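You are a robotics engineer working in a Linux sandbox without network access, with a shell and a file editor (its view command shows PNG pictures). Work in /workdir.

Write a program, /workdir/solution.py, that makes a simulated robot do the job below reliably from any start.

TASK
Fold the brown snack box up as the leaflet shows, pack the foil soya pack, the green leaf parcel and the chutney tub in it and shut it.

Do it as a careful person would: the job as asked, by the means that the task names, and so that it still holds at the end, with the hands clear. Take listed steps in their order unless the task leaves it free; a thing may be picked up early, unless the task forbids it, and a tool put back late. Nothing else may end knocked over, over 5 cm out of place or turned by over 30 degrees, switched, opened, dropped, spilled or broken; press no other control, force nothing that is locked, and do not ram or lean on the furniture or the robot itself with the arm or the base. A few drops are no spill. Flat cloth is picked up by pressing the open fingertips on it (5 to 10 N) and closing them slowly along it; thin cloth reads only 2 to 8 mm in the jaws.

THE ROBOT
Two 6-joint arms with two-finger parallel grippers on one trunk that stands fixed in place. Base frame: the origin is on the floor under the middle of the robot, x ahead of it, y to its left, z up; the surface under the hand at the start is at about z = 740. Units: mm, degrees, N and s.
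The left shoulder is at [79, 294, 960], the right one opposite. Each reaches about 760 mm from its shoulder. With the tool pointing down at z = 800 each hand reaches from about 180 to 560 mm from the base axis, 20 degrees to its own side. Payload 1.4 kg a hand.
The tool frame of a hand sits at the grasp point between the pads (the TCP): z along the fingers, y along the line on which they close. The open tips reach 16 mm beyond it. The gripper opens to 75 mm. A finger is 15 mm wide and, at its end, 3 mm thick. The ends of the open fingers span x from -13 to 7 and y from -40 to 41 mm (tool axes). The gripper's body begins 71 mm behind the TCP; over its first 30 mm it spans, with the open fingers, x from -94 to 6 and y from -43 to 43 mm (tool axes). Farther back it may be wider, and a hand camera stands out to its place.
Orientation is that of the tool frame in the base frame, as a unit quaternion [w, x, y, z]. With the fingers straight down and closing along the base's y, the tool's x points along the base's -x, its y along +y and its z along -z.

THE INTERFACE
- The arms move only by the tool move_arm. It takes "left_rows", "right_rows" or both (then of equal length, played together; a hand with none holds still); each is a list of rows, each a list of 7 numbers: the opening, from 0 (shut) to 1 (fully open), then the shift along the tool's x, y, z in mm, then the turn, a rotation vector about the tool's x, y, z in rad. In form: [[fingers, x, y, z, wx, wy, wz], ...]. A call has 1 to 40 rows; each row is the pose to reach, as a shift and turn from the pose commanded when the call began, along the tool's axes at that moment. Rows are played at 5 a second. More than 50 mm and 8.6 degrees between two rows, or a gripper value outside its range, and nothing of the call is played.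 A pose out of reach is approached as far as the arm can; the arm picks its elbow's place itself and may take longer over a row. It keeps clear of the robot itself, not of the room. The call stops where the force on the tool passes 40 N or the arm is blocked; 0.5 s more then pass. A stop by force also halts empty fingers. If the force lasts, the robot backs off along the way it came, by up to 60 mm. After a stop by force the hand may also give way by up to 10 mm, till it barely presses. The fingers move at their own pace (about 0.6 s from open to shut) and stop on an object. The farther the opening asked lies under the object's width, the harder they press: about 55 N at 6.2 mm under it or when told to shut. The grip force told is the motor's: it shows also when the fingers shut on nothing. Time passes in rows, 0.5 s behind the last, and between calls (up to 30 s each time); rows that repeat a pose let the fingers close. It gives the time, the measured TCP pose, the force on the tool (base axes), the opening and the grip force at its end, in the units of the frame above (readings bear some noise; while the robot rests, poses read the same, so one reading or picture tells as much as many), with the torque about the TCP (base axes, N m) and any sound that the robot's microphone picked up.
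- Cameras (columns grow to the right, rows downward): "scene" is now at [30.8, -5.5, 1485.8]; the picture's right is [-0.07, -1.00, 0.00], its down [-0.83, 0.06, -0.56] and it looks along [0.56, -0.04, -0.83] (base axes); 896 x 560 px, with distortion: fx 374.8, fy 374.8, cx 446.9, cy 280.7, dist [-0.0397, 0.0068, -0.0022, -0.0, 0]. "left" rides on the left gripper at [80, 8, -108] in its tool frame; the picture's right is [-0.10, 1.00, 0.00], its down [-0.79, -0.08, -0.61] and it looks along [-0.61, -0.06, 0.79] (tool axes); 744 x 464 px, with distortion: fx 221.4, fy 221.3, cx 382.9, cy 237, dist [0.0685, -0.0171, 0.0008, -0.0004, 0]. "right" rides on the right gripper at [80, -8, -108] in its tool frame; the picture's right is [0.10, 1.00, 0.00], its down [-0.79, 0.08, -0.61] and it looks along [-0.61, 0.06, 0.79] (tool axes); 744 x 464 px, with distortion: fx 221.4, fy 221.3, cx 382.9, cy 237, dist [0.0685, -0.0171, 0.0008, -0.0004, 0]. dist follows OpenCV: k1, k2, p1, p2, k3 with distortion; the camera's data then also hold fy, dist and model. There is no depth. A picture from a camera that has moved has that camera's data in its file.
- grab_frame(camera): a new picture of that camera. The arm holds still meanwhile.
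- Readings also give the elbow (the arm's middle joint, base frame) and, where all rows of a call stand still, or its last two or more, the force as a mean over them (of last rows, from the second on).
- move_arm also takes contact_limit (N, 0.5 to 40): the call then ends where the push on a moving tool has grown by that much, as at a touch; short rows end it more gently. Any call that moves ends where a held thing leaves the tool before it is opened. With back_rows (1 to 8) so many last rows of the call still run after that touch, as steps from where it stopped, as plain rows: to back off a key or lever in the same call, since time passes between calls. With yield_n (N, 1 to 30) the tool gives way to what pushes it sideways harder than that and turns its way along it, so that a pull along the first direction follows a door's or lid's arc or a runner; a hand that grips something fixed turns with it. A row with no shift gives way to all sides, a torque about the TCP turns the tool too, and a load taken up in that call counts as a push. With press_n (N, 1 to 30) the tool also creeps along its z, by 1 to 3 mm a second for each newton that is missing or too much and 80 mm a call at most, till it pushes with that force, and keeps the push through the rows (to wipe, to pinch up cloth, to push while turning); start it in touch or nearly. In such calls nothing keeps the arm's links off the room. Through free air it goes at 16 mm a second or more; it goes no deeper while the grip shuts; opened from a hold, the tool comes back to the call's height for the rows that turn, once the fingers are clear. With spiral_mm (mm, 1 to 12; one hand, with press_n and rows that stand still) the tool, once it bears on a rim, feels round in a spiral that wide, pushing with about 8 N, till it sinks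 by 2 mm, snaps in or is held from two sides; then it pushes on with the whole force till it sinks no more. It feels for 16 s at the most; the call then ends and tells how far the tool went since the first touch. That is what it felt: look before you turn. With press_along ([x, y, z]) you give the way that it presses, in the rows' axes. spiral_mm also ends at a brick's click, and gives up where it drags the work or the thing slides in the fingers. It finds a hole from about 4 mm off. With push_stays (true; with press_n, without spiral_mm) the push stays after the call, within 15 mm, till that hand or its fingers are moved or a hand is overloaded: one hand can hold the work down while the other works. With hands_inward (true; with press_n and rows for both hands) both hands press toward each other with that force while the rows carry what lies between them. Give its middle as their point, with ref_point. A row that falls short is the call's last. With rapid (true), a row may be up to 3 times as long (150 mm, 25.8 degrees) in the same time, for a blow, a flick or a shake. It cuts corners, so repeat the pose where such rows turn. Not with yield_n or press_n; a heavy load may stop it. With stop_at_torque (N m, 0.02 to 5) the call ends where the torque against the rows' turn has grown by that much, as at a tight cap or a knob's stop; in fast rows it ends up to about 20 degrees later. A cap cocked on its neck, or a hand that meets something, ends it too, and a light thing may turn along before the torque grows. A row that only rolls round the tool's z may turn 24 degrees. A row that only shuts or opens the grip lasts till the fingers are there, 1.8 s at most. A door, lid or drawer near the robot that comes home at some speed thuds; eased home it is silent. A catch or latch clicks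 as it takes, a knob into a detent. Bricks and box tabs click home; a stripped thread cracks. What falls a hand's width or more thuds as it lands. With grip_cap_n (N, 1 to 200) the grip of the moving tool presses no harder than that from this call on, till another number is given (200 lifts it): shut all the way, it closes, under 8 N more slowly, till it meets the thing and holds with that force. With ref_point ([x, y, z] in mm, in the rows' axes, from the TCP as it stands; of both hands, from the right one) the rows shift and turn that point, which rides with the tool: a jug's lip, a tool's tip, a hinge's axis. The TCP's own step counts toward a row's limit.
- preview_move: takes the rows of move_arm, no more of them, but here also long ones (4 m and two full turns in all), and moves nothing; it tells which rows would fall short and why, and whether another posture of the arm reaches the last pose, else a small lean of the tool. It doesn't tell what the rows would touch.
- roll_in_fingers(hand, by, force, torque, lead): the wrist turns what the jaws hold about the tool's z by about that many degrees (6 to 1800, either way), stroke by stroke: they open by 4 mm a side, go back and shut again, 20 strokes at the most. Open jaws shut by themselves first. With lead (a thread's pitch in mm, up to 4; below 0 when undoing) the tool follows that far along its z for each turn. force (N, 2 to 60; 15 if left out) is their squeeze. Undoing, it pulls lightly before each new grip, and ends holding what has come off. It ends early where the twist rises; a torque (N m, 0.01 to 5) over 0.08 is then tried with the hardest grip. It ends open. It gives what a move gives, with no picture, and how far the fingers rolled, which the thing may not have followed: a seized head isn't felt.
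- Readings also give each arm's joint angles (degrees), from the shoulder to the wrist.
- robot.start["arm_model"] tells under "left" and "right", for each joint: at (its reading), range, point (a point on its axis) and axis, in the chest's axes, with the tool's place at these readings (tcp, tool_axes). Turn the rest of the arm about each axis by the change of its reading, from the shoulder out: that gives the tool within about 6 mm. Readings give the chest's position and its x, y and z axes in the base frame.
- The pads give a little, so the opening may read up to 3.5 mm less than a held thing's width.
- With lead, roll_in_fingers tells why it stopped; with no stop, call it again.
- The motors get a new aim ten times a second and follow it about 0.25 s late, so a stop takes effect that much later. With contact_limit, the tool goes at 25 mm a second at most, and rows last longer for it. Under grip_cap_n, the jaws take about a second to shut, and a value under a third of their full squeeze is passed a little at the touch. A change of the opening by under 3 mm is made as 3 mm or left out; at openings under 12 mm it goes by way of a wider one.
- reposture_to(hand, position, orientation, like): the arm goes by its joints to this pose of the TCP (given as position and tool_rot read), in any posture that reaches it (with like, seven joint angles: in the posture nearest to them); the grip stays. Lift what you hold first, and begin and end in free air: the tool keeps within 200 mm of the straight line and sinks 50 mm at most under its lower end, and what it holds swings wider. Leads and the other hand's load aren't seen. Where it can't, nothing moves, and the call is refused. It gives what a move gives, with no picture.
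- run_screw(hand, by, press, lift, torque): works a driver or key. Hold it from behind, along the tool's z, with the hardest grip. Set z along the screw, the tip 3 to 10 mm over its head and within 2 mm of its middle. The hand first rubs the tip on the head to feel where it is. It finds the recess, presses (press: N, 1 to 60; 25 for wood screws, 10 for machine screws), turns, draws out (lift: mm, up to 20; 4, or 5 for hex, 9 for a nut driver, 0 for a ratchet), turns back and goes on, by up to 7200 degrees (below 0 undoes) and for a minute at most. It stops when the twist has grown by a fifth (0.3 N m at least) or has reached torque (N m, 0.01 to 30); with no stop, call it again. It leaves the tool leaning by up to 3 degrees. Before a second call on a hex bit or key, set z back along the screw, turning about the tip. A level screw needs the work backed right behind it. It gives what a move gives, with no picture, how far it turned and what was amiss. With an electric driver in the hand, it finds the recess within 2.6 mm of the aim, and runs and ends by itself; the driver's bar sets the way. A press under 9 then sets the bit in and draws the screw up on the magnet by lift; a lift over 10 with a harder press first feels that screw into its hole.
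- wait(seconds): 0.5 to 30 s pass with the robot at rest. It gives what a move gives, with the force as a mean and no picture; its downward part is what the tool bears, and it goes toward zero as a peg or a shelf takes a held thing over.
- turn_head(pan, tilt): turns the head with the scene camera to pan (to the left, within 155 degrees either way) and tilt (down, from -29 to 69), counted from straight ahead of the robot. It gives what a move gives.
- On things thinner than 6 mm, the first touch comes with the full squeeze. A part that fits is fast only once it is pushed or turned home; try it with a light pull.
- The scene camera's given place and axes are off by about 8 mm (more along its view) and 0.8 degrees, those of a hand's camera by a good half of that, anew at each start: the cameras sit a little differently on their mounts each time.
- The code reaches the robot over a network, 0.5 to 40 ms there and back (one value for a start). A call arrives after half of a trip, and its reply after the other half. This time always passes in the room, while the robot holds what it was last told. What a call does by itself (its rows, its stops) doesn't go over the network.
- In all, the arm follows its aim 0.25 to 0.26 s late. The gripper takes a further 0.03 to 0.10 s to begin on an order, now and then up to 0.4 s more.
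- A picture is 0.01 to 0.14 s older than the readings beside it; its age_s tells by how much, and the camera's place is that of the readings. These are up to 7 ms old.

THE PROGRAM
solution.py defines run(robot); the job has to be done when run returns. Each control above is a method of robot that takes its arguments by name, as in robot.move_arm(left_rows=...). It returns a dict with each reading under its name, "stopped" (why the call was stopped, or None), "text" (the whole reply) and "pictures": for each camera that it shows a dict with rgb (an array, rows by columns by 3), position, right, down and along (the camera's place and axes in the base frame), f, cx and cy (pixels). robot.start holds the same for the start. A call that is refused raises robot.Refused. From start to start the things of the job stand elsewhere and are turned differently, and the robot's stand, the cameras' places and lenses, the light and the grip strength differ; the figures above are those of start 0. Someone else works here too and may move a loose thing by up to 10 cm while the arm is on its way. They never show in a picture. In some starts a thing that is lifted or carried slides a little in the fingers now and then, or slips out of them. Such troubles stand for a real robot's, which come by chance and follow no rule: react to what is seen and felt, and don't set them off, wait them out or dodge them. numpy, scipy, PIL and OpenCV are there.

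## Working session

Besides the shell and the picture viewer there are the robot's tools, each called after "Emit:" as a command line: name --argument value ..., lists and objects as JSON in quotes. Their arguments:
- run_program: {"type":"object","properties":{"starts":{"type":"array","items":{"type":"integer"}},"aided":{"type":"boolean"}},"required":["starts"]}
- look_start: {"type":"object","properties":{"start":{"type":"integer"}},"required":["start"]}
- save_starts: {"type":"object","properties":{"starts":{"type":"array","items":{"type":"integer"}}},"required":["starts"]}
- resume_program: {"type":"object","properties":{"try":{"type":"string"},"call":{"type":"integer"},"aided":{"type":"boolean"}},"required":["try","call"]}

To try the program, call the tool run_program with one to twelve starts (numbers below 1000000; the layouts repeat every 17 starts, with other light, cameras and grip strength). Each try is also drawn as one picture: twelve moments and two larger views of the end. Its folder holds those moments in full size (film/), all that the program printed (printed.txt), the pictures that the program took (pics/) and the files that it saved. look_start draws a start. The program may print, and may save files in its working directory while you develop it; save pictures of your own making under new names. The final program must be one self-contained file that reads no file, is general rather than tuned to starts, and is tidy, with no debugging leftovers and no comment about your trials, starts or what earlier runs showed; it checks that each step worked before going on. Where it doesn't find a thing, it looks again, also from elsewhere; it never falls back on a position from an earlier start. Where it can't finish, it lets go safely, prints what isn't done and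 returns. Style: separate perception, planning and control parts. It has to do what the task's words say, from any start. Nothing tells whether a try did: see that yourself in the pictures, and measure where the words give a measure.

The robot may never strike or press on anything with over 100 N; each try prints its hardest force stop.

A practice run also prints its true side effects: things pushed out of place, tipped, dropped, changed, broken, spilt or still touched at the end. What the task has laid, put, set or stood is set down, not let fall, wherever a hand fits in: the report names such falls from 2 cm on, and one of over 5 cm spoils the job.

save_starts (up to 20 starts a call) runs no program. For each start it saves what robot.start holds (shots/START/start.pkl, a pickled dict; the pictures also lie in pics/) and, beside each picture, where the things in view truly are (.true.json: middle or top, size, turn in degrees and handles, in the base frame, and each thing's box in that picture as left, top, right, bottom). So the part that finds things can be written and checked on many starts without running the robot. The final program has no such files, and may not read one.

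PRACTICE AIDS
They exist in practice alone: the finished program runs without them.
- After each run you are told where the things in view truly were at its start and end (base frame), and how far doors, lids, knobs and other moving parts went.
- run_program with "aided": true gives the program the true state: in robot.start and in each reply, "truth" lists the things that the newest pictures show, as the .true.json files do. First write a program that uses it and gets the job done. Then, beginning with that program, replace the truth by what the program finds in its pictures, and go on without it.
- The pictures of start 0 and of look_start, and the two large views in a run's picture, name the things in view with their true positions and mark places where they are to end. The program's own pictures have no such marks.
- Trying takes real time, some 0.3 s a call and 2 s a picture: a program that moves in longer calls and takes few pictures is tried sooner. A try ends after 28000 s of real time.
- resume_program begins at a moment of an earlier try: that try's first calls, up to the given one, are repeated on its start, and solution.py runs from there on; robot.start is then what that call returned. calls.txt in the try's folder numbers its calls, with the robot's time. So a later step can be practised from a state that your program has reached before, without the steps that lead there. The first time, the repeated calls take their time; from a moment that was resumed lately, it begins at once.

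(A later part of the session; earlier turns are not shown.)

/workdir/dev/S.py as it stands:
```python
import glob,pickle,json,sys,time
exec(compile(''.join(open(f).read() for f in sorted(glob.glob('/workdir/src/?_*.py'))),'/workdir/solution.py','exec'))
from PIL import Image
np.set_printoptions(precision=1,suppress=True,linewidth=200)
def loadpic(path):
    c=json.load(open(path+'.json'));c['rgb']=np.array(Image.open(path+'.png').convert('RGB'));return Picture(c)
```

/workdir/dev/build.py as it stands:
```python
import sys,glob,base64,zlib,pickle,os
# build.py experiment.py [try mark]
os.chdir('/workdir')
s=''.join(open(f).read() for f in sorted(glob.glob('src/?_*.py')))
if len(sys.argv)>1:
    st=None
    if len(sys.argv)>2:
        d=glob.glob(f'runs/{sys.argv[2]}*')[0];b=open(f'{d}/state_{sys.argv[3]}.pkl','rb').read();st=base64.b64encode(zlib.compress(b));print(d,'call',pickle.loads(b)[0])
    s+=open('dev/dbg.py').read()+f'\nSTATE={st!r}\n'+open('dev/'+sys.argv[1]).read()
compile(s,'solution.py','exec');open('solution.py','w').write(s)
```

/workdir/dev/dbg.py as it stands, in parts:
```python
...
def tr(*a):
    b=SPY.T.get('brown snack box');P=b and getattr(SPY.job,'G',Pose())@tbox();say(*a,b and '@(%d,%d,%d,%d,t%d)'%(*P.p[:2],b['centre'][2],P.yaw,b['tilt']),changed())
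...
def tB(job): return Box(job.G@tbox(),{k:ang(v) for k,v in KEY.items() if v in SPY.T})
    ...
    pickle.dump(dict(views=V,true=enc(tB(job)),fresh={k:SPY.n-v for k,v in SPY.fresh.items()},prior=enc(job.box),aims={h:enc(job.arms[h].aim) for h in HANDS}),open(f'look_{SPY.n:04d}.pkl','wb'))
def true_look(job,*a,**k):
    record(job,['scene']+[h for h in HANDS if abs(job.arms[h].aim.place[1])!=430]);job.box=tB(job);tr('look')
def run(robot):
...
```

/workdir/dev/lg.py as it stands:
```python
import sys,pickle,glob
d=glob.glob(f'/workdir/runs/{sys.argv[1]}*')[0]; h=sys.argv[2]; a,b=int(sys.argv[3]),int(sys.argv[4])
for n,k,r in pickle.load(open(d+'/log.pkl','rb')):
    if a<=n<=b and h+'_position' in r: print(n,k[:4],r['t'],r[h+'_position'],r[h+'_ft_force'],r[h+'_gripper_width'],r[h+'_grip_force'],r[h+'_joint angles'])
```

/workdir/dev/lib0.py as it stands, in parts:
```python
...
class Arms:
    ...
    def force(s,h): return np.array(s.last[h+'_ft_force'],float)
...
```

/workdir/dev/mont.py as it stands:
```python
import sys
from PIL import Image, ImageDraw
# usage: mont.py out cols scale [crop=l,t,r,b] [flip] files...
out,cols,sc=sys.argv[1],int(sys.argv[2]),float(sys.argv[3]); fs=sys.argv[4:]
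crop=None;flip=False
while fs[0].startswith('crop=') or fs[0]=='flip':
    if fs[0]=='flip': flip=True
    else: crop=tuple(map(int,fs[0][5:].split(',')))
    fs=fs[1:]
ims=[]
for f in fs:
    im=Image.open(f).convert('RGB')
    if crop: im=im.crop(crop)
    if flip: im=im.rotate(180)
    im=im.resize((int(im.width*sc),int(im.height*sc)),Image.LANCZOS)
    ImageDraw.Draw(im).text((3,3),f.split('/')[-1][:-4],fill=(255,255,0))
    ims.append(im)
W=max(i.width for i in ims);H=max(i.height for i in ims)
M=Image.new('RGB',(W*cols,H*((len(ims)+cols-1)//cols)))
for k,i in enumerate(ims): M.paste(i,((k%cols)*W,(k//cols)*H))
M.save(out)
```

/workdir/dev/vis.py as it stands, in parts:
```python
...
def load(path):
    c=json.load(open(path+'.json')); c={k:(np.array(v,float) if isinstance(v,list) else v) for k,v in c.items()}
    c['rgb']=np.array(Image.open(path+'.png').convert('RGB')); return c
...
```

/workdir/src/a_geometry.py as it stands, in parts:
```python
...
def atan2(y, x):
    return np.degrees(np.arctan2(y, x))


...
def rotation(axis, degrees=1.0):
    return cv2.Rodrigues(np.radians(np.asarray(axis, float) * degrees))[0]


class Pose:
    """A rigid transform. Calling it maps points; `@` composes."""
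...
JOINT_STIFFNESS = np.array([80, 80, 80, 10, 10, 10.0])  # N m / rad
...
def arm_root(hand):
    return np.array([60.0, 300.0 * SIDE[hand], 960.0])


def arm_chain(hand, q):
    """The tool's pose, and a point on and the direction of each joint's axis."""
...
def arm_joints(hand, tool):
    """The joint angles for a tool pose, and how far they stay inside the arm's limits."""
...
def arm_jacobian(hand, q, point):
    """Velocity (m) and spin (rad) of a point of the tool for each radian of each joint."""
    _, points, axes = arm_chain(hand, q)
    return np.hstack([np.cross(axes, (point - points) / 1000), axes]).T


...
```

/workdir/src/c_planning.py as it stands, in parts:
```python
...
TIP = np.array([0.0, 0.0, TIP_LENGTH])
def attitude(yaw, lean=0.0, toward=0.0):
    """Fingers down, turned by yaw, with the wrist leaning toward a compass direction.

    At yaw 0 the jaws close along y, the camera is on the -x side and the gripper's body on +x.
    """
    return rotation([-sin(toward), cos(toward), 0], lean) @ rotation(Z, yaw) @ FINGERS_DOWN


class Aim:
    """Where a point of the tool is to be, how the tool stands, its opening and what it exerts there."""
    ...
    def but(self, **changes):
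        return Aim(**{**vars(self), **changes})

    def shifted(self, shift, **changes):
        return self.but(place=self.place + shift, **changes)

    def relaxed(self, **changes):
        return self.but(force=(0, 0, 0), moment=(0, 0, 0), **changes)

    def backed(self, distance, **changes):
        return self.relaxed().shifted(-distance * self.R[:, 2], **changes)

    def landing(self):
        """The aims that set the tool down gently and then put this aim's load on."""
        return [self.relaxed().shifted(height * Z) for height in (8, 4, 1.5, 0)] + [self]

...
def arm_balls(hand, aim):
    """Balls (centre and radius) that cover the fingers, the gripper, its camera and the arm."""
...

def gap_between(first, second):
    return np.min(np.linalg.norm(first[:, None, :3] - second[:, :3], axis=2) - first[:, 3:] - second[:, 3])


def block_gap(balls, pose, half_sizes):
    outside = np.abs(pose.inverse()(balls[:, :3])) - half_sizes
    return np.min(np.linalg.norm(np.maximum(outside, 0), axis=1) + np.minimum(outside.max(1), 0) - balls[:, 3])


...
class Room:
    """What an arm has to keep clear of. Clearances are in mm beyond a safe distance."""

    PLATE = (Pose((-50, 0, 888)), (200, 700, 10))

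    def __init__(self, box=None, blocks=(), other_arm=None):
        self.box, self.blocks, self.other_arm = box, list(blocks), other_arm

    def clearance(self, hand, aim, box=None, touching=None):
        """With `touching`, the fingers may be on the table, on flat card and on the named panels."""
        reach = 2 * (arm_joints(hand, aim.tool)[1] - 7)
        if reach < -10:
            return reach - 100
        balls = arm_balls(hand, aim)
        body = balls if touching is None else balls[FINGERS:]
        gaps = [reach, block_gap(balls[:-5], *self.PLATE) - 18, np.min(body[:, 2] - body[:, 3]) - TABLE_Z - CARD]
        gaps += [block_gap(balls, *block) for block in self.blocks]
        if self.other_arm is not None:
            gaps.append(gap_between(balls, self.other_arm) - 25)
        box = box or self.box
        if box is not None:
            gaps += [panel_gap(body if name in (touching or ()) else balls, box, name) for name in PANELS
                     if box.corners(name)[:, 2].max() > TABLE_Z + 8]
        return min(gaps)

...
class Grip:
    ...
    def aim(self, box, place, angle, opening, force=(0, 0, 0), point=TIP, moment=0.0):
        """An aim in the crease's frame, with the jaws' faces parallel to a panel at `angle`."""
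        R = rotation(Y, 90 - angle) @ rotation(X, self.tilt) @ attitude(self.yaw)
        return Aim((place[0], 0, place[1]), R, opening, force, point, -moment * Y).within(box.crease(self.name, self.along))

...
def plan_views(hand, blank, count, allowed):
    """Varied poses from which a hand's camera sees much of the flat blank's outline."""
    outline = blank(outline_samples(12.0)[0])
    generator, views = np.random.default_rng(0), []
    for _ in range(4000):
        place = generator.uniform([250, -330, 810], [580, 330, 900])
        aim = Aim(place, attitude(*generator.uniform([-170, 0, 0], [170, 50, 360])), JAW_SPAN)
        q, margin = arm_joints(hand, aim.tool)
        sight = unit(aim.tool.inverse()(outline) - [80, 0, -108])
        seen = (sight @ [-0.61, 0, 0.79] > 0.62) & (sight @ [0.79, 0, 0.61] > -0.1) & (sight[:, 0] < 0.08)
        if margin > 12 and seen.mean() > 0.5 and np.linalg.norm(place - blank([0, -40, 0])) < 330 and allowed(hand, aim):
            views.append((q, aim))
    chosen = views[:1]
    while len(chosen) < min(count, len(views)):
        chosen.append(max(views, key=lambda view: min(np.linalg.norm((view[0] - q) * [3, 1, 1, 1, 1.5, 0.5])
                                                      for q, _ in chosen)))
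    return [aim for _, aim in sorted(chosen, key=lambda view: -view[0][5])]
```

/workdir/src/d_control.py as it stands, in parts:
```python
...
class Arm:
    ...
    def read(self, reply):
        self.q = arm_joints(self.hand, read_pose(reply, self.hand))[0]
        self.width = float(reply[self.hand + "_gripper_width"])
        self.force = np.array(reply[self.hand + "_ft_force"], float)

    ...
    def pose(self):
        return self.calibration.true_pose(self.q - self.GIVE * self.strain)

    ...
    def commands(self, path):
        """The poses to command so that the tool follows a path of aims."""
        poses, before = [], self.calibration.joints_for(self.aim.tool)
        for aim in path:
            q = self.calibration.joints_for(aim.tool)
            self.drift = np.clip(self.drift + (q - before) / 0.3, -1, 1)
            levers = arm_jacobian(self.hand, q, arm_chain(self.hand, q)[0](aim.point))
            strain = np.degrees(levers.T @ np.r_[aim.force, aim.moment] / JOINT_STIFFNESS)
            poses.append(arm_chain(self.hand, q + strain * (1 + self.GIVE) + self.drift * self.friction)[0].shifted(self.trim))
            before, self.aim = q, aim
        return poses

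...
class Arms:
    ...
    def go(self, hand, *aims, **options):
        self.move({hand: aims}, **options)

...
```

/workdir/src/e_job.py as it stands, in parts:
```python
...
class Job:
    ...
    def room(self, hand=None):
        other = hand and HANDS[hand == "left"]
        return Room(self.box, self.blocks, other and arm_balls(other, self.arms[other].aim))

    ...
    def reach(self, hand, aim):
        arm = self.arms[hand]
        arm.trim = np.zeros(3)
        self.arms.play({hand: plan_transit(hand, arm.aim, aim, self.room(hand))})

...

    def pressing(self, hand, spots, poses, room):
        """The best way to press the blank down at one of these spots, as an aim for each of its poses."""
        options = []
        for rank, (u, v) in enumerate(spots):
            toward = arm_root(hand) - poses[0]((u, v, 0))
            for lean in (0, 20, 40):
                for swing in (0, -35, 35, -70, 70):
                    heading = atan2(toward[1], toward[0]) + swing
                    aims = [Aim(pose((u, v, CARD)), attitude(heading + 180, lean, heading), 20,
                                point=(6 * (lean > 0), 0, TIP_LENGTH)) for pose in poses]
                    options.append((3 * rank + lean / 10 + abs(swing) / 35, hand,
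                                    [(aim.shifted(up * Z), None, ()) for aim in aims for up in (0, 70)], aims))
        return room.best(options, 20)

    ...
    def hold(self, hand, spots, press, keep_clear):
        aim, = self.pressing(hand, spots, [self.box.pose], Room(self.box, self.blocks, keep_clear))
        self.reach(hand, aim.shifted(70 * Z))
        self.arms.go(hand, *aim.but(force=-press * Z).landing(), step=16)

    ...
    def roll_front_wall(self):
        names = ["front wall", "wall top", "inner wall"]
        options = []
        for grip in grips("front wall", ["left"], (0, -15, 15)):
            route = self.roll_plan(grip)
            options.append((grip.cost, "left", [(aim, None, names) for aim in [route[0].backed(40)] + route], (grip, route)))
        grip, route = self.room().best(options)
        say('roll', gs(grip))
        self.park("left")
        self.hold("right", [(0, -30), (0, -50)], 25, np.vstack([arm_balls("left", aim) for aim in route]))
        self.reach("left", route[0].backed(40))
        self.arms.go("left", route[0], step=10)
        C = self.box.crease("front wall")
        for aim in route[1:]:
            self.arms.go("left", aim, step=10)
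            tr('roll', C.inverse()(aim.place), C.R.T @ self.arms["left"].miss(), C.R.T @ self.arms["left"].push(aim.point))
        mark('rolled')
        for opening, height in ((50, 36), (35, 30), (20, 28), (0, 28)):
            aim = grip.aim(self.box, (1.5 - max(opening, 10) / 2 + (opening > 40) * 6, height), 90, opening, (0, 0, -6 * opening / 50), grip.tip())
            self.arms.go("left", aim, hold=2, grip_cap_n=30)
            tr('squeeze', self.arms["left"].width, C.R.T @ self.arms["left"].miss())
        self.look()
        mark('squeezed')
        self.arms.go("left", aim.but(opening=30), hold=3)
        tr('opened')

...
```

```bash
cd /workdir; python - <<'E'
s=open('src/c_planning.py').read()
s=s.replace('''def gap_between(''','''def load_strain(hand, q, aim):
    """The degrees by which the joints give under an aim's load."""
    levers = arm_jacobian(hand, q, arm_chain(hand, q)[0](aim.point))
    return np.degrees(levers.T @ np.r_[aim.force, aim.moment] / JOINT_STIFFNESS)


def gap_between(''')
s=s.replace('''        gaps += [block_gap(balls, *block) for block in self.blocks]
''','''        gaps += [block_gap(balls, *block) for block in self.blocks]
        if aim.force.any():
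            command = arm_chain(hand, q + 1.1 * load_strain(hand, q, aim))[0]
            gaps += [3 * arm_joints(hand, command)[1],
                     block_gap(arm_balls(hand, Aim(command(TIP), command.R))[:-5], *self.PLATE) - 18]
''').replace("        reach = 2 * (arm_joints(hand, aim.tool)[1] - 7)\n","        q, margin = arm_joints(hand, aim.tool)\n        reach = 2 * (margin - 7)\n")
open('src/c_planning.py','w').write(s)
s=open('src/d_control.py').read()
s=s.replace('''            levers = arm_jacobian(self.hand, q, arm_chain(self.hand, q)[0](aim.point))
            strain = np.degrees(levers.T @ np.r_[aim.force, aim.moment] / JOINT_STIFFNESS)
''','''            strain = load_strain(self.hand, q, aim)
''')
open('src/d_control.py','w').write(s)
s=open('src/e_job.py').read()
s=s.replace("def pressing(self, hand, spots, poses, room):","def pressing(self, hand, spots, press, poses, room):")
s=s.replace('''attitude(heading + 180, lean, heading), 20,
''','''attitude(heading + 180, lean, heading), 20, -press * Z,
''').replace("[(aim.shifted(up * Z), None, ()) for aim in aims for up in (0, 70)]","[(at, None, ()) for aim in aims for at in (aim, aim.relaxed().shifted(70 * Z))]")
s=s.replace("self.pressing(hand, spots, [self.box.pose]","self.pressing(hand, spots, press, [self.box.pose]").replace('''        self.reach(hand, aim.shifted(70 * Z))
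        self.arms.go(hand, *aim.but(force=-press * Z).landing()''','''        self.reach(hand, aim.relaxed().shifted(70 * Z))
        self.arms.go(hand, *aim.landing()''')
open('src/e_job.py','w').write(s)
E
cat > dev/x6.py <<'E'
Job.look=true_look
def experiment(job):
    job.roll_front_wall()
E
cd dev; python build.py x6.py 028 pry1
```

```text
runs/028_start6 call 201
```

Emit:
resume_program --try "028_start6" --call 201 --aided true

```text
start 6: the program ran to its end; ended at 397 s after 4 calls; force stops 0; side effects: snack box is still touched; picture: runs/029_start6/film.png
truly, at the start (base frame, mm): brown snack box middle [414.0, -35.0, 741.0], turned 146.0 degrees; foil soya pack middle [343.0, 250.0, 750.0], turned 120.0 degrees; brown snack box inside top [413.0, -37.0, 743.0], turned 146.0 degrees; green leaf parcel middle [519.0, 263.0, 750.0], turned 127.0 degrees; chutney tub middle [639.0, 199.0, 750.0], turned -158.0 degrees; brown snack box right back ear middle [254.0, -69.0, 741.0], turned to 0.0 degrees (shut 90.0, open 0.0); brown snack box right side middle [321.0, 29.0, 741.0], turned to 0.0 degrees (shut 90.0, open 0.0); brown snack box back wall middle [347.0, -133.0, 741.0], turned to -0.0 degrees (shut 90.0, open 0.0); brown snack box right lid wing middle [197.0, -171.0, 741.0], turned to 0.0 degrees (shut 90.0, open 0.0); brown snack box right front ear middle [387.0, 126.0, 741.0], turned to -0.0 degrees (shut 90.0, open 0.0); brown snack box lid middle [284.0, -226.0, 741.0], turned to -0.0 degrees (shut 90.0, open 0.0); brown snack box left back ear middle [441.0, -196.0, 741.0], turned to 0.0 degrees (shut 90.0, open 0.0); brown snack box front wall middle [481.0, 62.0, 741.0], turned to -0.0 degrees (shut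 90.0, open 0.0); brown snack box left side middle [507.0, -99.0, 741.0], turned to -0.0 degrees (shut 90.0, open 0.0); brown snack box left lid wing middle [366.0, -287.0, 741.0], turned to 0.0 degrees (shut 90.0, open 0.0); brown snack box wall top middle [498.0, 87.0, 741.0], turned to -0.0 degrees (shut 90.0, open 0.0)
truly, at the end (base frame, mm): brown snack box middle [374.0, -41.0, 741.0], turned 175.0 degrees; foil soya pack middle [343.0, 250.0, 750.0], turned 120.0 degrees; brown snack box inside top [374.0, -42.0, 743.0], turned 175.0 degrees; green leaf parcel middle [519.0, 263.0, 750.0], turned 127.0 degrees; chutney tub middle [639.0, 199.0, 750.0], turned -158.0 degrees; brown snack box right back ear middle [308.0, -129.0, 769.0], turned to 79.1 degrees (shut 90.0, open 0.0); brown snack box back wall middle [364.0, -159.0, 742.0], turned to 0.0 degrees (shut 90.0, open 0.0); brown snack box left back ear middle [429.0, -140.0, 773.0], turned to 78.5 degrees (shut 90.0, open 0.0); brown snack box right side middle [287.0, -33.0, 768.0], turned to 88.4 degrees (shut 90.0, open 0.0); brown snack box left side middle [465.0, -49.0, 768.0], turned to 79.4 degrees (shut 90.0, open 0.0); brown snack box right front ear middle [324.0, 58.0, 769.0], turned to 78.7 degrees (shut 90.0, open 0.0); brown snack box left front ear middle [447.0, 53.0, 773.0], turned to 67.3 degrees (shut 90.0, open 0.0); brown snack box front wall middle [384.0, 77.0, 742.0], turned to 0.7 degrees (shut 90.0, open 0.0); brown snack box lid middle [354.0, -271.0, 742.0], turned to -0.0 degrees (shut 90.0, open 0.0); brown snack box wall top middle [387.0, 107.0, 742.0], turned to 0.9 degrees (shut 90.0, open 0.0); brown snack box right lid wing middle [251.0, -266.0, 742.0], turned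 to 0.0 degrees (shut 90.0, open 0.0)
truly, parts that move: brown snack box right back ear turns from 90 (shut) to 0 (open) degrees: 0 at the start, -18.5 to 155.2 on the way, 79.1 at the end; brown snack box right side turns from 90 (shut) to 0 (open) degrees: 0 at the start, 0 to 88.6 on the way, 88.4 at the end; brown snack box back wall turns from 90 (shut) to 0 (open) degrees: -0 at the start, -0.6 to 0.4 on the way, 0 at the end; brown snack box right lid wing turns from 90 (shut) to 0 (open) degrees: 0 at the start, 0 to 0 on the way, 0 at the end; brown snack box right front ear turns from 90 (shut) to 0 (open) degrees: -0 at the start, -18.2 to 154.7 on the way, 78.7 at the end; brown snack box lid turns from 90 (shut) to 0 (open) degrees: -0 at the start, -0 to 0.6 on the way, -0 at the end; brown snack box left back ear turns from 90 (shut) to 0 (open) degrees: 0 at the start, -1.1 to 154.6 on the way, 78.5 at the end; brown snack box front wall turns from 90 (shut) to 0 (open) degrees: -0 at the start, -1.5 to 0.8 on the way, 0.7 at the end
```

```bash
bash /workdir/dev/L
```

```text
/workdir/runs/029_start6
201 roll left front wall y-90 t0 a0
205 ! right hand out of reach, approached as far as the arm can row 11 (row 11: the arm would meet the robot's body; short by 21.0 mm and 4.0 degrees)
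205 Stopped('right hand out of reach, approached as far as the arm can') ['experiment:job.roll_front_wall()', 'roll_front_wall:self.hold("right", [(0, -30), (0, -50)], 25, np.vstack([arm_', 'hold:self.arms.go(hand, *aim.landing(), step=16)', 'go:self.move({hand: aims}, **options)', 'move:self.play({hand: path[1:] + path[-1:] * hold for hand, path ']
205 end @(380,-30,741,-4,t0) RS=88 LS=79 RFE=79 LFE=67 RBE=79 LBE=78 IW=22
```

```bash
cd /workdir; python dev/lg.py 029 right 200 210; ls runs/029*/film
```

```text
202 move 390.1 [209.0, -445.4, 984.3] [-0.8, 0.3, -0.3] 74.9 0.1 [-40.6, -6.3, 0.0, 109.4, 75.3, 90.4, -15.8]
203 repo 390.8 [209.1, -445.4, 984.3] [0.0, 0.4, 0.0] 74.9 0.0 [-40.6, -6.3, 0.0, 109.4, 75.3, 90.4, -15.8]
204 move 394.6 [363.3, -85.6, 837.4] [1.2, -0.9, 1.4] 20.3 0.1 [35.6, 8.9, 0.0, 139.4, -11.1, 91.0, 0.8]
205 move 397.3 [352.9, -87.0, 761.1] [-0.5, 0.2, 16.6] 20.3 0.1 [36.2, 24.8, 0.0, 143.8, -29.6, 90.7, 1.2]
00_251s.png
01_264s.png
02_281s.png
03_281s.png
04_296s.png
05_313s.png
06_330s.png
07_349s.png
08_367s.png
09_367s.png
10_390s.png
11_397s.png
```

View /workdir/runs/029_start6/film.png

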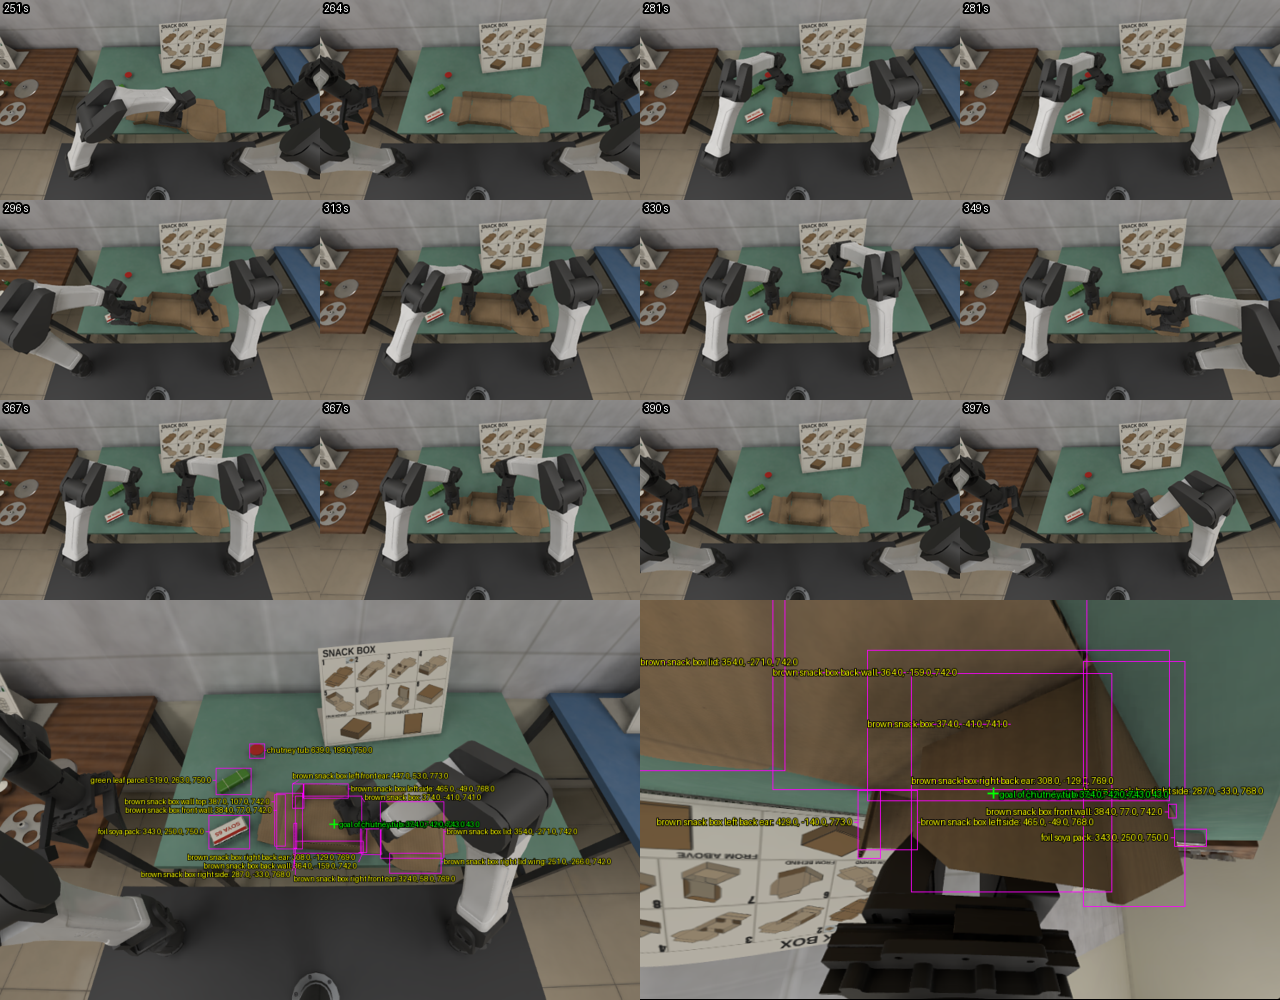

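```bash
cd /workdir/dev; cat >> S.py <<'E'
def dec(o):
    if type(o) is tuple and o and isinstance(o[0],str):
        if o[0]=='@spy': return None
        if o[0]=='@obj': x=object.__new__(globals()[o[1]]);x.__dict__.update(dec(o[2]));return x
    if isinstance(o,dict): return {k:dec(v) for k,v in o.items()}
    if type(o) in(list,tuple): return type(o)(dec(v) for v in o)
    return o
def state(run,name): return dec(pickle.load(open(glob.glob(f'/workdir/runs/{run}*/state_{name}.pkl')[0],'rb'))[1])
E
python - <<'E'
from S import *
j=state('028','pry1');arm=j.arms['right']
print(arm.calibration.params, j.arms['left'].calibration.params)
p=j.box.pose((0,-30,3));t=arm_root('right')-p;h=atan2(t[1],t[0])
for f in(0,10,15,20,25):
    aim=Aim(p,attitude(h+180,40,h),20,-f*Z,point=(6,0,16))
    c=arm.commands([aim])[0];B=arm_balls('right',Aim(c(TIP),c.R))[:-5]
    g=[block_gap(b[None],*Room.PLATE) for b in B]
    print(f,arm_joints('right',c)[0],min(g),B[np.argmin(g)],j.room().clearance('right',aim,None,()))
E
```

```text
[ 1.2  0.2  1.1  1.6  0.4  1.5 25.5  5.2 -2.  -0.1 -1.1  0.2  0.8  9.2  0.6  0.6 -1.2  0.  -0.2 -0.2] [ -0.9  -0.    0.3  -4.3   0.7   0.8 -18.6   1.9   1.1   0.1  -0.9   0.1   0.8   4.7  -0.2  -0.3   0.3   0.1   0.3   0.2]
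0 [ 38.2  26.6 140.7 -29.7  91.1   1.1] 87.22834005438355 [ 257.  -144.9  970.5   42. ] 17.022214932297892
10 [ 38.2  29.4 142.6 -21.   91.    1.1] 74.34595659345275 [ 251.  -149.6  955.8   42. ] 17.022214932297892
15 [ 38.2  30.8 143.6 -16.6  91.    1.1] 68.12218221677949 [ 247.7 -152.2  948.8   42. ] 17.022214932297892
20 [ 38.2  32.2 144.6 -12.2  91.    1.1] 62.049037387187525 [ 244.2 -154.9  942.2   42. ] 17.022214932297892
25 [ 38.2  33.6 145.5  -7.9  90.9   1.1] 56.13054044662542 [ 240.6 -157.8  935.8   42. ] 17.022214932297892
```

```bash
cd /workdir; sed -i 's/PLATE = (Pose((-50, 0, 888)), (200, 700, 10))/STAND = (Pose((-50, 0, 449)), (200, 700, 449))/; s/self\.PLATE/self.STAND/' src/c_planning.py; cd dev; python build.py x6.py 028 pry1
```

```text
runs/028_start6 call 201
```

Emit:
resume_program --try "028_start6" --call 201 --aided true

```text
start 6: the program ran to its end; ended at 419 s after 23 calls; force stops 0; side effects: snack box is still touched; snack box inner is still touched; picture: runs/030_start6/film.png
truly, at the start (base frame, mm): brown snack box middle [414.0, -35.0, 741.0], turned 146.0 degrees; foil soya pack middle [343.0, 250.0, 750.0], turned 120.0 degrees; brown snack box inside top [413.0, -37.0, 743.0], turned 146.0 degrees; green leaf parcel middle [519.0, 263.0, 750.0], turned 127.0 degrees; chutney tub middle [639.0, 199.0, 750.0], turned -158.0 degrees; brown snack box right back ear middle [254.0, -69.0, 741.0], turned to 0.0 degrees (shut 90.0, open 0.0); brown snack box right side middle [321.0, 29.0, 741.0], turned to 0.0 degrees (shut 90.0, open 0.0); brown snack box back wall middle [347.0, -133.0, 741.0], turned to -0.0 degrees (shut 90.0, open 0.0); brown snack box right lid wing middle [197.0,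 -171.0, 741.0], turned to 0.0 degrees (shut 90.0, open 0.0); brown snack box right front ear middle [387.0, 126.0, 741.0], turned to -0.0 degrees (shut 90.0, open 0.0); brown snack box lid middle [284.0, -226.0, 741.0], turned to -0.0 degrees (shut 90.0, open 0.0); brown snack box left back ear middle [441.0, -196.0, 741.0], turned to 0.0 degrees (shut 90.0, open 0.0); brown snack box front wall middle [481.0, 62.0, 741.0], turned to -0.0 degrees (shut 90.0, open 0.0); brown snack box left side middle [507.0, -99.0, 741.0], turned to -0.0 degrees (shut 90.0, open 0.0); brown snack box left lid wing middle [366.0, -287.0, 741.0], turned to 0.0 degrees (shut 90.0, open 0.0); brown snack box wall top middle [498.0, 87.0, 741.0], turned to -0.0 degrees (shut 90.0, open 0.0)
truly, at the end (base frame, mm): brown snack box middle [374.0, -41.0, 741.0], turned 175.0 degrees; foil soya pack middle [410.0, 276.0, 750.0], turned 121.0 degrees; brown snack box inside top [374.0, -43.0, 743.0], turned 175.0 degrees; green leaf parcel middle [519.0, 263.0, 750.0], turned 127.0 degrees; chutney tub middle [639.0, 199.0, 750.0], turned -158.0 degrees; brown snack box wall top middle [383.0, 62.0, 797.0], turned to 1.5 degrees (shut 90.0, open 0.0); brown snack box front wall middle [383.0, 56.0, 768.0], turned to 77.6 degrees (shut 90.0, open 0.0); brown snack box inner wall middle [384.0, 65.0, 826.0], turned to 5.7 degrees (shut 90.0, open 0.0); brown snack box right front ear middle [321.0, 54.0, 772.0], turned to 87.0 degrees (shut 90.0, open 0.0); brown snack box left front ear middle [448.0, 44.0, 776.0], turned to 85.2 degrees (shut 90.0, open 0.0); brown snack box back wall middle [364.0, -159.0, 741.0], turned to 0.0 degrees (shut 90.0, open 0.0); brown snack box right back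 ear middle [304.0, -129.0, 772.0], turned to 79.0 degrees (shut 90.0, open 0.0); brown snack box left back ear middle [433.0, -140.0, 775.0], turned to 78.5 degrees (shut 90.0, open 0.0); brown snack box right side middle [284.0, -33.0, 768.0], turned to 81.0 degrees (shut 90.0, open 0.0); brown snack box left side middle [468.0, -49.0, 767.0], turned to 72.5 degrees (shut 90.0, open 0.0); brown snack box lid middle [354.0, -271.0, 741.0], turned to -0.0 degrees (shut 90.0, open 0.0)
truly, parts that move: brown snack box right back ear turns from 90 (shut) to 0 (open) degrees: 0 at the start, 0 to 79.1 on the way, 79 at the end; brown snack box right side turns from 90 (shut) to 0 (open) degrees: 0 at the start, 0 to 88.4 on the way, 81 at the end; brown snack box back wall turns from 90 (shut) to 0 (open) degrees: -0 at the start, -0 to -0 on the way, 0 at the end; brown snack box right lid wing turns from 90 (shut) to 0 (open) degrees: 0 at the start, 0 to 0 on the way, 0 at the end; brown snack box right front ear turns from 90 (shut) to 0 (open) degrees: -0 at the start, -0 to 126.5 on the way, 87 at the end; brown snack box lid turns from 90 (shut) to 0 (open) degrees: -0 at the start, -0 to -0 on the way, -0 at the end; brown snack box left back ear turns from 90 (shut) to 0 (open) degrees: 0 at the start, 0 to 78.5 on the way, 78.5 at the end; brown snack box front wall turns from 90 (shut) to 0 (open) degrees: -0 at the start, -0 to 93.8 on the way, 77.6 at the end
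```

```bash
bash /workdir/dev/L
```

```text
/workdir/runs/030_start6
201 roll left front wall y-90 t0 a0
208 roll [80.2  0.  43.8] [-2.7 -2.6  3.3] [-1.5  0.5  0.3] @(380,-30,741,-4,t0) RS=88 LS=79 RFE=79 LFE=67 RBE=79 LBE=78 FW=11 WT=4 IW=29
209 roll [59.5  0.  66.1] [-13.6  -1.9   8.4] [-5.3  0.4  0.6] @(380,-30,741,-4,t0) FW=24 IW=26
210 roll [39.   0.  79.3] [-19.8  -2.8   5. ] [-7.1  0.1 -1.7] @(380,-30,741,-4,t0) RS=85 LS=76 RFE=80 LFE=70 FW=39 IW=22
211 roll [15.9  0.  86.1] [-29.2  -3.7   2. ] [-8.7  0.4 -4.9] @(380,-30,741,-4,t0) LS=73 RFE=82 LFE=74 FW=50 WT=2
212 roll [-7.9  0.  86.3] [-11.4  -3.7 -12.4] [-5.3 -0.1 -7.3] @(380,-30,741,-4,t0) RS=83 RFE=103 LFE=95 FW=92 WT=-4 IW=-11
213 roll [-30.6   0.   79.9] [-24.8  -4.6 -20.1] [ -6.1   0.6 -11.3] @(380,-30,741,-4,t0) RFE=126 LFE=102 FW=94 WT=1 IW=-8
214 roll [-38.    0.   69.7] [-6.6 -5.7  6.4] [-1.2 -0.2 -3.4] @(380,-30,741,-4,t0) RFE=88 LFE=88 FW=84 IW=6
215 roll [-40.2   0.   57.3] [-18.   -0.8  17.3] [-0.1 -0.2 -0.2] @(380,-30,741,-4,t0) RFE=83 LFE=78 FW=59
216 roll [-37.2   0.   38.1] [-40.7  -3.4  22.2] [-0.   0.3 -1.1] @(380,-30,741,-4,t0) RFE=80 LFE=72 FW=48
216 mark rolled
217 squeeze 51.5 [-19.3  -1.3   8.5] @(380,-30,741,-4,t0) RS=81 RFE=83 LFE=79 FW=63 WT=8 IW=21
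218 squeeze 37.7 [-24.4  -2.4   1. ] @(380,-30,741,-4,t0) FW=64
219 squeeze 19.8 [-18.8  -1.6  -3.8] @(380,-30,741,-4,t0) RFE=85 LFE=82 FW=70 WT=6 IW=15
220 squeeze 2.1 [-2.4 -0.  -7.5] @(380,-30,741,-4,t0) RFE=90 LFE=90 FW=90 WT=-1 IW=-0
223 look @(380,-30,741,-4,t0) 
223 mark squeezed
224 opened @(380,-30,741,-4,t0) RFE=87 LFE=85 FW=78 WT=2 IW=6
224 end @(380,-30,741,-4,t0) 
```

```bash
cd /workdir; python dev/lg.py 030 left 205 216
```

```text
205 move 397.1 [237.5, 414.9, 981.2] [-0.4, -0.7, -0.2] 74.6 0.0 [-31.4, 0.4, 0.0, 104.9, 79.3, 89.8, -8.0]
206 move 400.4 [402.1, 188.9, 788.7] [-0.2, 0.2, 0.2] 26.8 0.1 [-3.1, 54.2, 0.0, 90.4, 51.2, 34.9, -15.2]
207 move 401.9 [396.1, 155.2, 772.3] [0.2, 3.6, 4.8] 2.6 21.0 [1.1, 55.7, 0.0, 93.9, 41.4, 32.0, -7.2]
208 move 403.3 [392.8, 147.4, 792.4] [4.6, 2.4, -2.1] 2.3 19.7 [5.0, 47.3, 0.0, 97.4, 40.2, 42.1, -0.6]
209 move 404.6 [391.1, 135.6, 811.4] [-0.5, 6.3, -2.2] 2.6 20.4 [9.7, 41.6, 0.0, 97.3, 42.3, 51.9, 5.4]
210 move 405.7 [388.7, 120.4, 828.8] [1.1, 7.7, 0.7] 2.6 21.1 [14.9, 38.4, 0.0, 94.4, 46.5, 60.5, 10.7]
211 move 406.8 [386.4, 105.5, 839.7] [-0.6, 9.8, 5.3] 2.9 22.9 [20.1, 38.1, 0.0, 89.7, 51.6, 69.1, 15.8]
212 move 408.0 [383.3, 66.1, 853.4] [-6.2, 9.4, 9.1] 2.6 21.1 [26.9, 39.9, 0.0, 82.1, 56.5, 73.8, 22.1]
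213 move 409.1 [381.5, 55.0, 855.4] [-2.7, 9.4, 11.3] 2.6 21.6 [31.6, 43.9, 0.0, 73.5, 64.2, 82.9, 26.3]
214 move 410.1 [379.1, 48.5, 819.4] [-1.8, 2.1, 6.0] 34.8 0.7 [33.5, 48.8, 0.0, 73.2, 61.5, 85.5, 27.7]
215 move 411.2 [385.1, 73.8, 797.3] [0.3, -1.4, 0.6] 69.7 0.0 [31.4, 49.1, 0.0, 77.8, 57.1, 88.4, 25.7]
216 move 412.5 [384.4, 97.4, 778.6] [-3.7, 2.5, 2.7] 69.9 0.9 [31.4, 52.1, 0.0, 77.5, 58.3, 95.1, 25.6]
```

View /workdir/runs/030_start6/film.png

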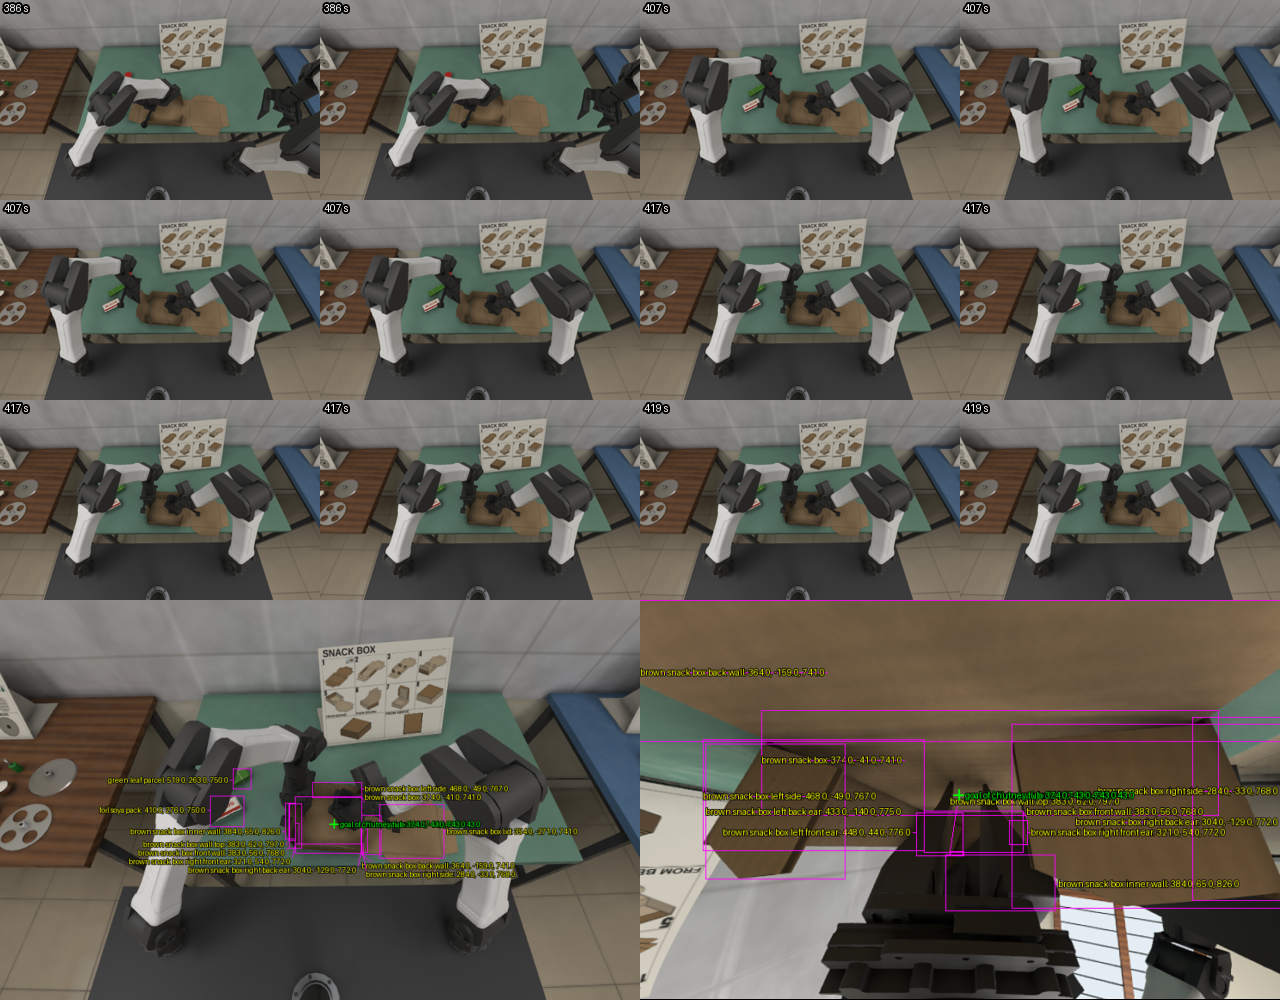

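```bash
cd /workdir; python - <<'E'
s=open('dev/dbg.py').read()
s=s.replace("job.box=tB(job);tr('look')","job.box=tB(job);true_items(job);tr('look')")
s=s.replace("def true_look(","""def true_items(job):
    job.blocks=job.blocks[:1]+[(job.G@Pose(t['centre'],rotation(Z,t['yaw'])),np.array(t['size'])/2+3) for k,t in SPY.T.items() if k in('foil soya pack','green leaf parcel','chutney tub')]
def true_look(""")
open('dev/dbg.py','w').write(s)
s=open('src/e_job.py').read()
s=s.replace('''        self.reach("left", route[0].backed(40))
''','''        self.arms.go("left", self.arms["left"].aim.but(opening=0), grip_cap_n=200)
        self.reach("left", route[0].backed(40))
        tr('ready', self.arms["left"].width)
''')
open('src/e_job.py','w').write(s)
E
cat > dev/x6.py <<'E'
Job.look=true_look
def experiment(job):
    true_items(job)
    job.roll_front_wall()
E
cd dev; python build.py x6.py 028 pry1
```

```text
runs/028_start6 call 201
```

Emit:
resume_program --try "028_start6" --call 201 --aided true

```text
start 6: the program ran to its end; ended at 421 s after 24 calls; force stops 0; side effects: snack box is still touched; snack box inner is still touched; picture: runs/031_start6/film.png
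truly, at the start (base frame, mm): brown snack box middle [414.0, -35.0, 741.0], turned 146.0 degrees; foil soya pack middle [343.0, 250.0, 750.0], turned 120.0 degrees; brown snack box inside top [413.0, -37.0, 743.0], turned 146.0 degrees; green leaf parcel middle [519.0, 263.0, 750.0], turned 127.0 degrees; chutney tub middle [639.0, 199.0, 750.0], turned -158.0 degrees; brown snack box right back ear middle [254.0, -69.0, 741.0], turned to 0.0 degrees (shut 90.0, open 0.0); brown snack box right side middle [321.0, 29.0, 741.0], turned to 0.0 degrees (shut 90.0, open 0.0); brown snack box back wall middle [347.0, -133.0, 741.0], turned to -0.0 degrees (shut 90.0, open 0.0); brown snack box right lid wing middle [197.0, -171.0, 741.0], turned to 0.0 degrees (shut 90.0, open 0.0); brown snack box right front ear middle [387.0, 126.0, 741.0], turned to -0.0 degrees (shut 90.0, open 0.0); brown snack box lid middle [284.0, -226.0, 741.0], turned to -0.0 degrees (shut 90.0, open 0.0); brown snack box left back ear middle [441.0, -196.0, 741.0], turned to 0.0 degrees (shut 90.0, open 0.0); brown snack box front wall middle [481.0, 62.0, 741.0], turned to -0.0 degrees (shut 90.0, open 0.0); brown snack box left side middle [507.0, -99.0, 741.0], turned to -0.0 degrees (shut 90.0, open 0.0); brown snack box left lid wing middle [366.0, -287.0, 741.0], turned to 0.0 degrees (shut 90.0, open 0.0); brown snack box wall top middle [498.0, 87.0, 741.0], turned to -0.0 degrees (shut 90.0, open 0.0)
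truly, at the end (base frame, mm): brown snack box middle [374.0, -41.0, 741.0], turned 175.0 degrees; foil soya pack middle [410.0, 276.0, 750.0], turned 121.0 degrees; brown snack box inside top [374.0, -42.0, 743.0], turned 175.0 degrees; green leaf parcel middle [519.0, 263.0, 750.0], turned 127.0 degrees; chutney tub middle [639.0, 199.0, 750.0], turned -158.0 degrees; brown snack box wall top middle [382.0, 51.0, 798.0], turned to 8.1 degrees (shut 90.0, open 0.0); brown snack box inner wall middle [380.0, 28.0, 788.0], turned to 111.9 degrees (shut 90.0, open 0.0); brown snack box front wall middle [382.0, 51.0, 768.0], turned to 89.4 degrees (shut 90.0, open 0.0); brown snack box right front ear middle [322.0, 53.0, 771.0], turned to 89.5 degrees (shut 90.0, open 0.0); brown snack box left front ear middle [442.0, 42.0, 771.0], turned to 89.5 degrees (shut 90.0, open 0.0); brown snack box right back ear middle [305.0, -129.0, 771.0], turned to 79.0 degrees (shut 90.0, open 0.0); brown snack box back wall middle [364.0, -158.0, 741.0], turned to 0.0 degrees (shut 90.0, open 0.0); brown snack box left back ear middle [427.0, -140.0, 771.0], turned to 78.5 degrees (shut 90.0, open 0.0); brown snack box right side middle [285.0, -33.0, 768.0], turned to 83.0 degrees (shut 90.0, open 0.0); brown snack box left side middle [464.0, -49.0, 768.0], turned to 82.9 degrees (shut 90.0, open 0.0); brown snack box lid middle [354.0, -271.0, 741.0], turned to -0.0 degrees (shut 90.0, open 0.0)
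truly, parts that move: brown snack box right back ear turns from 90 (shut) to 0 (open) degrees: 0 at the start, 0 to 79.1 on the way, 79 at the end; brown snack box right side turns from 90 (shut) to 0 (open) degrees: 0 at the start, 0 to 88.4 on the way, 83 at the end; brown snack box back wall turns from 90 (shut) to 0 (open) degrees: -0 at the start, -0 to -0 on the way, 0 at the end; brown snack box right lid wing turns from 90 (shut) to 0 (open) degrees: 0 at the start, 0 to 0 on the way, 0 at the end; brown snack box right front ear turns from 90 (shut) to 0 (open) degrees: -0 at the start, -0 to 107.8 on the way, 89.5 at the end; brown snack box lid turns from 90 (shut) to 0 (open) degrees: -0 at the start, -0 to -0 on the way, -0 at the end; brown snack box left back ear turns from 90 (shut) to 0 (open) degrees: 0 at the start, 0 to 78.5 on the way, 78.5 at the end; brown snack box front wall turns from 90 (shut) to 0 (open) degrees: -0 at the start, -0 to 92.3 on the way, 89.4 at the end
```

```bash
bash /workdir/dev/L
```

```text
/workdir/runs/031_start6
201 roll left front wall y-90 t15 a0
207 ready 0.0 @(380,-30,741,-4,t0) RS=88 LS=79 RFE=79 LFE=67 RBE=79 LBE=78 IW=22
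209 roll [80.2  0.  43.8] [-0.8 -2.7 -0.6] [-1.3  0.6 -0.8] @(380,-30,741,-4,t0) FW=10 WT=7 IW=36
210 roll [59.5  0.  66.1] [ 0.5 -2.8  0.2] [-2.3  0.7 -0.7] @(380,-30,741,-4,t0) FW=27 WT=10 IW=43
211 roll [39.   0.  79.3] [ 3.9 -1.  -1.8] [-1.5  0.6 -0.8] @(380,-30,741,-4,t0) RS=84 LS=74 RFE=82 LFE=72 FW=46
212 roll [15.9  0.  86.1] [ 5.7  1.3 -2.4] [-1.1  0.9 -1.6] @(380,-30,741,-4,t0) RFE=85 LFE=81 FW=65 IW=39
213 roll [-7.9  0.  86.3] [ 7.1  2.  -1.8] [-1.   1.1 -2.2] @(380,-30,741,-4,t0) RFE=88 LFE=87 FW=82
214 roll [-30.6   0.   79.9] [ 1.8  2.5 -0.4] [-1.1  1.5 -3.5] @(380,-30,741,-4,t0) RFE=92 LFE=96 FW=91 WT=12 IW=47
215 roll [-38.    0.   69.7] [ 6.2  2.7 -2.5] [-0.4 -0.3 -4.5] @(380,-30,741,-4,t0) RS=83 LS=76 RFE=108 LFE=99 FW=92 IW=62
216 roll [-40.2   0.   57.3] [  4.8   3.4 -10.2] [ 1.2 -0.9 -6.1] @(380,-30,741,-4,t0) RFE=101 WT=9 IW=75
217 roll [-37.2   0.   38.1] [  7.8   3.9 -25.5] [  3.8   1.8 -13.9] @(380,-30,741,-4,t0) LS=78 RFE=91 LFE=96 FW=90 IW=83
217 mark rolled
218 squeeze 51.5 [  3.    2.3 -21.5] @(380,-30,741,-4,t0) LS=80 RFE=102 LFE=98 IW=86
219 squeeze 37.4 [  5.2   1.9 -25.7] @(380,-30,741,-4,t0) RFE=98 LFE=96 WT=4 IW=97
220 squeeze 21.3 [  2.5   2.4 -24.5] @(380,-30,741,-4,t0) LS=82 RFE=90 LFE=90 WT=8 IW=112
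221 squeeze 18.5 [  5.2   2.  -24.2] @(380,-30,741,-4,t0) IW=115
224 look @(380,-30,741,-4,t0) 
224 mark squeezed
225 opened @(380,-30,741,-4,t0) IW=112
225 end @(380,-30,741,-4,t0) 
```

```bash
cd /workdir; ls runs/031*/pics | tail; python dev/mont.py pics/m0.png 2 1.1 flip runs/031*/pics/22*_left.png runs/031*/pics/22*_right.png
```

```text
243_left.json
243_left.png
265_scene.json
265_scene.png
266_left.json
266_left.png
267_right.json
267_right.pngTraceback (most recent call last):
  File "/workdir/dev/mont.py", line 12, in <module>
    im=Image.open(f).convert('RGB')
       ~~~~~~~~~~^^^
    fp = builtins.open(filename, "rb")
FileNotFoundError: [Errno 2] No such file or directory: 'runs/031*/pics/22*_left.png'
```

View /workdir/pics/m0.png

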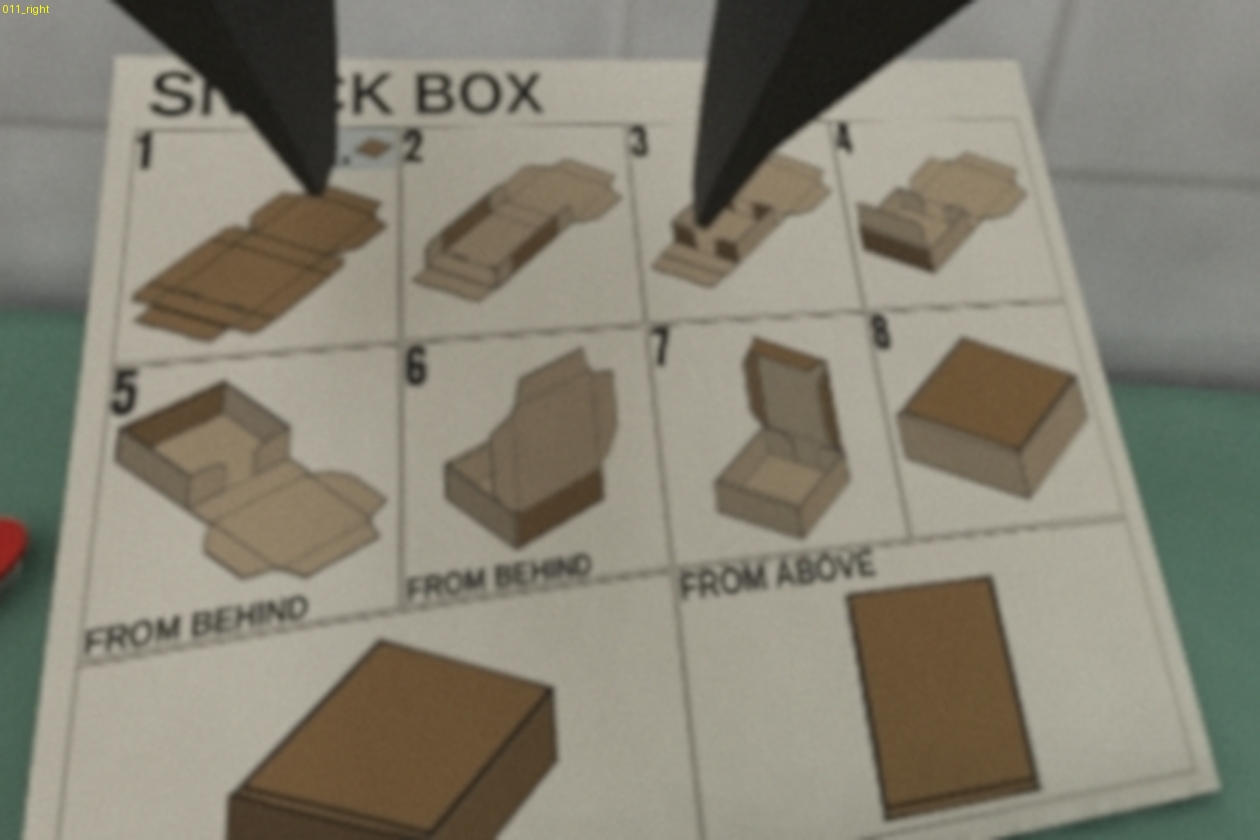

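```bash
cd /workdir; rm pics/m0.png; python dev/mont.py pics/m0.png 2 1.1 flip runs/031*/pics/266_left.png runs/031*/pics/267_right.png
```

```text
(no output)
```

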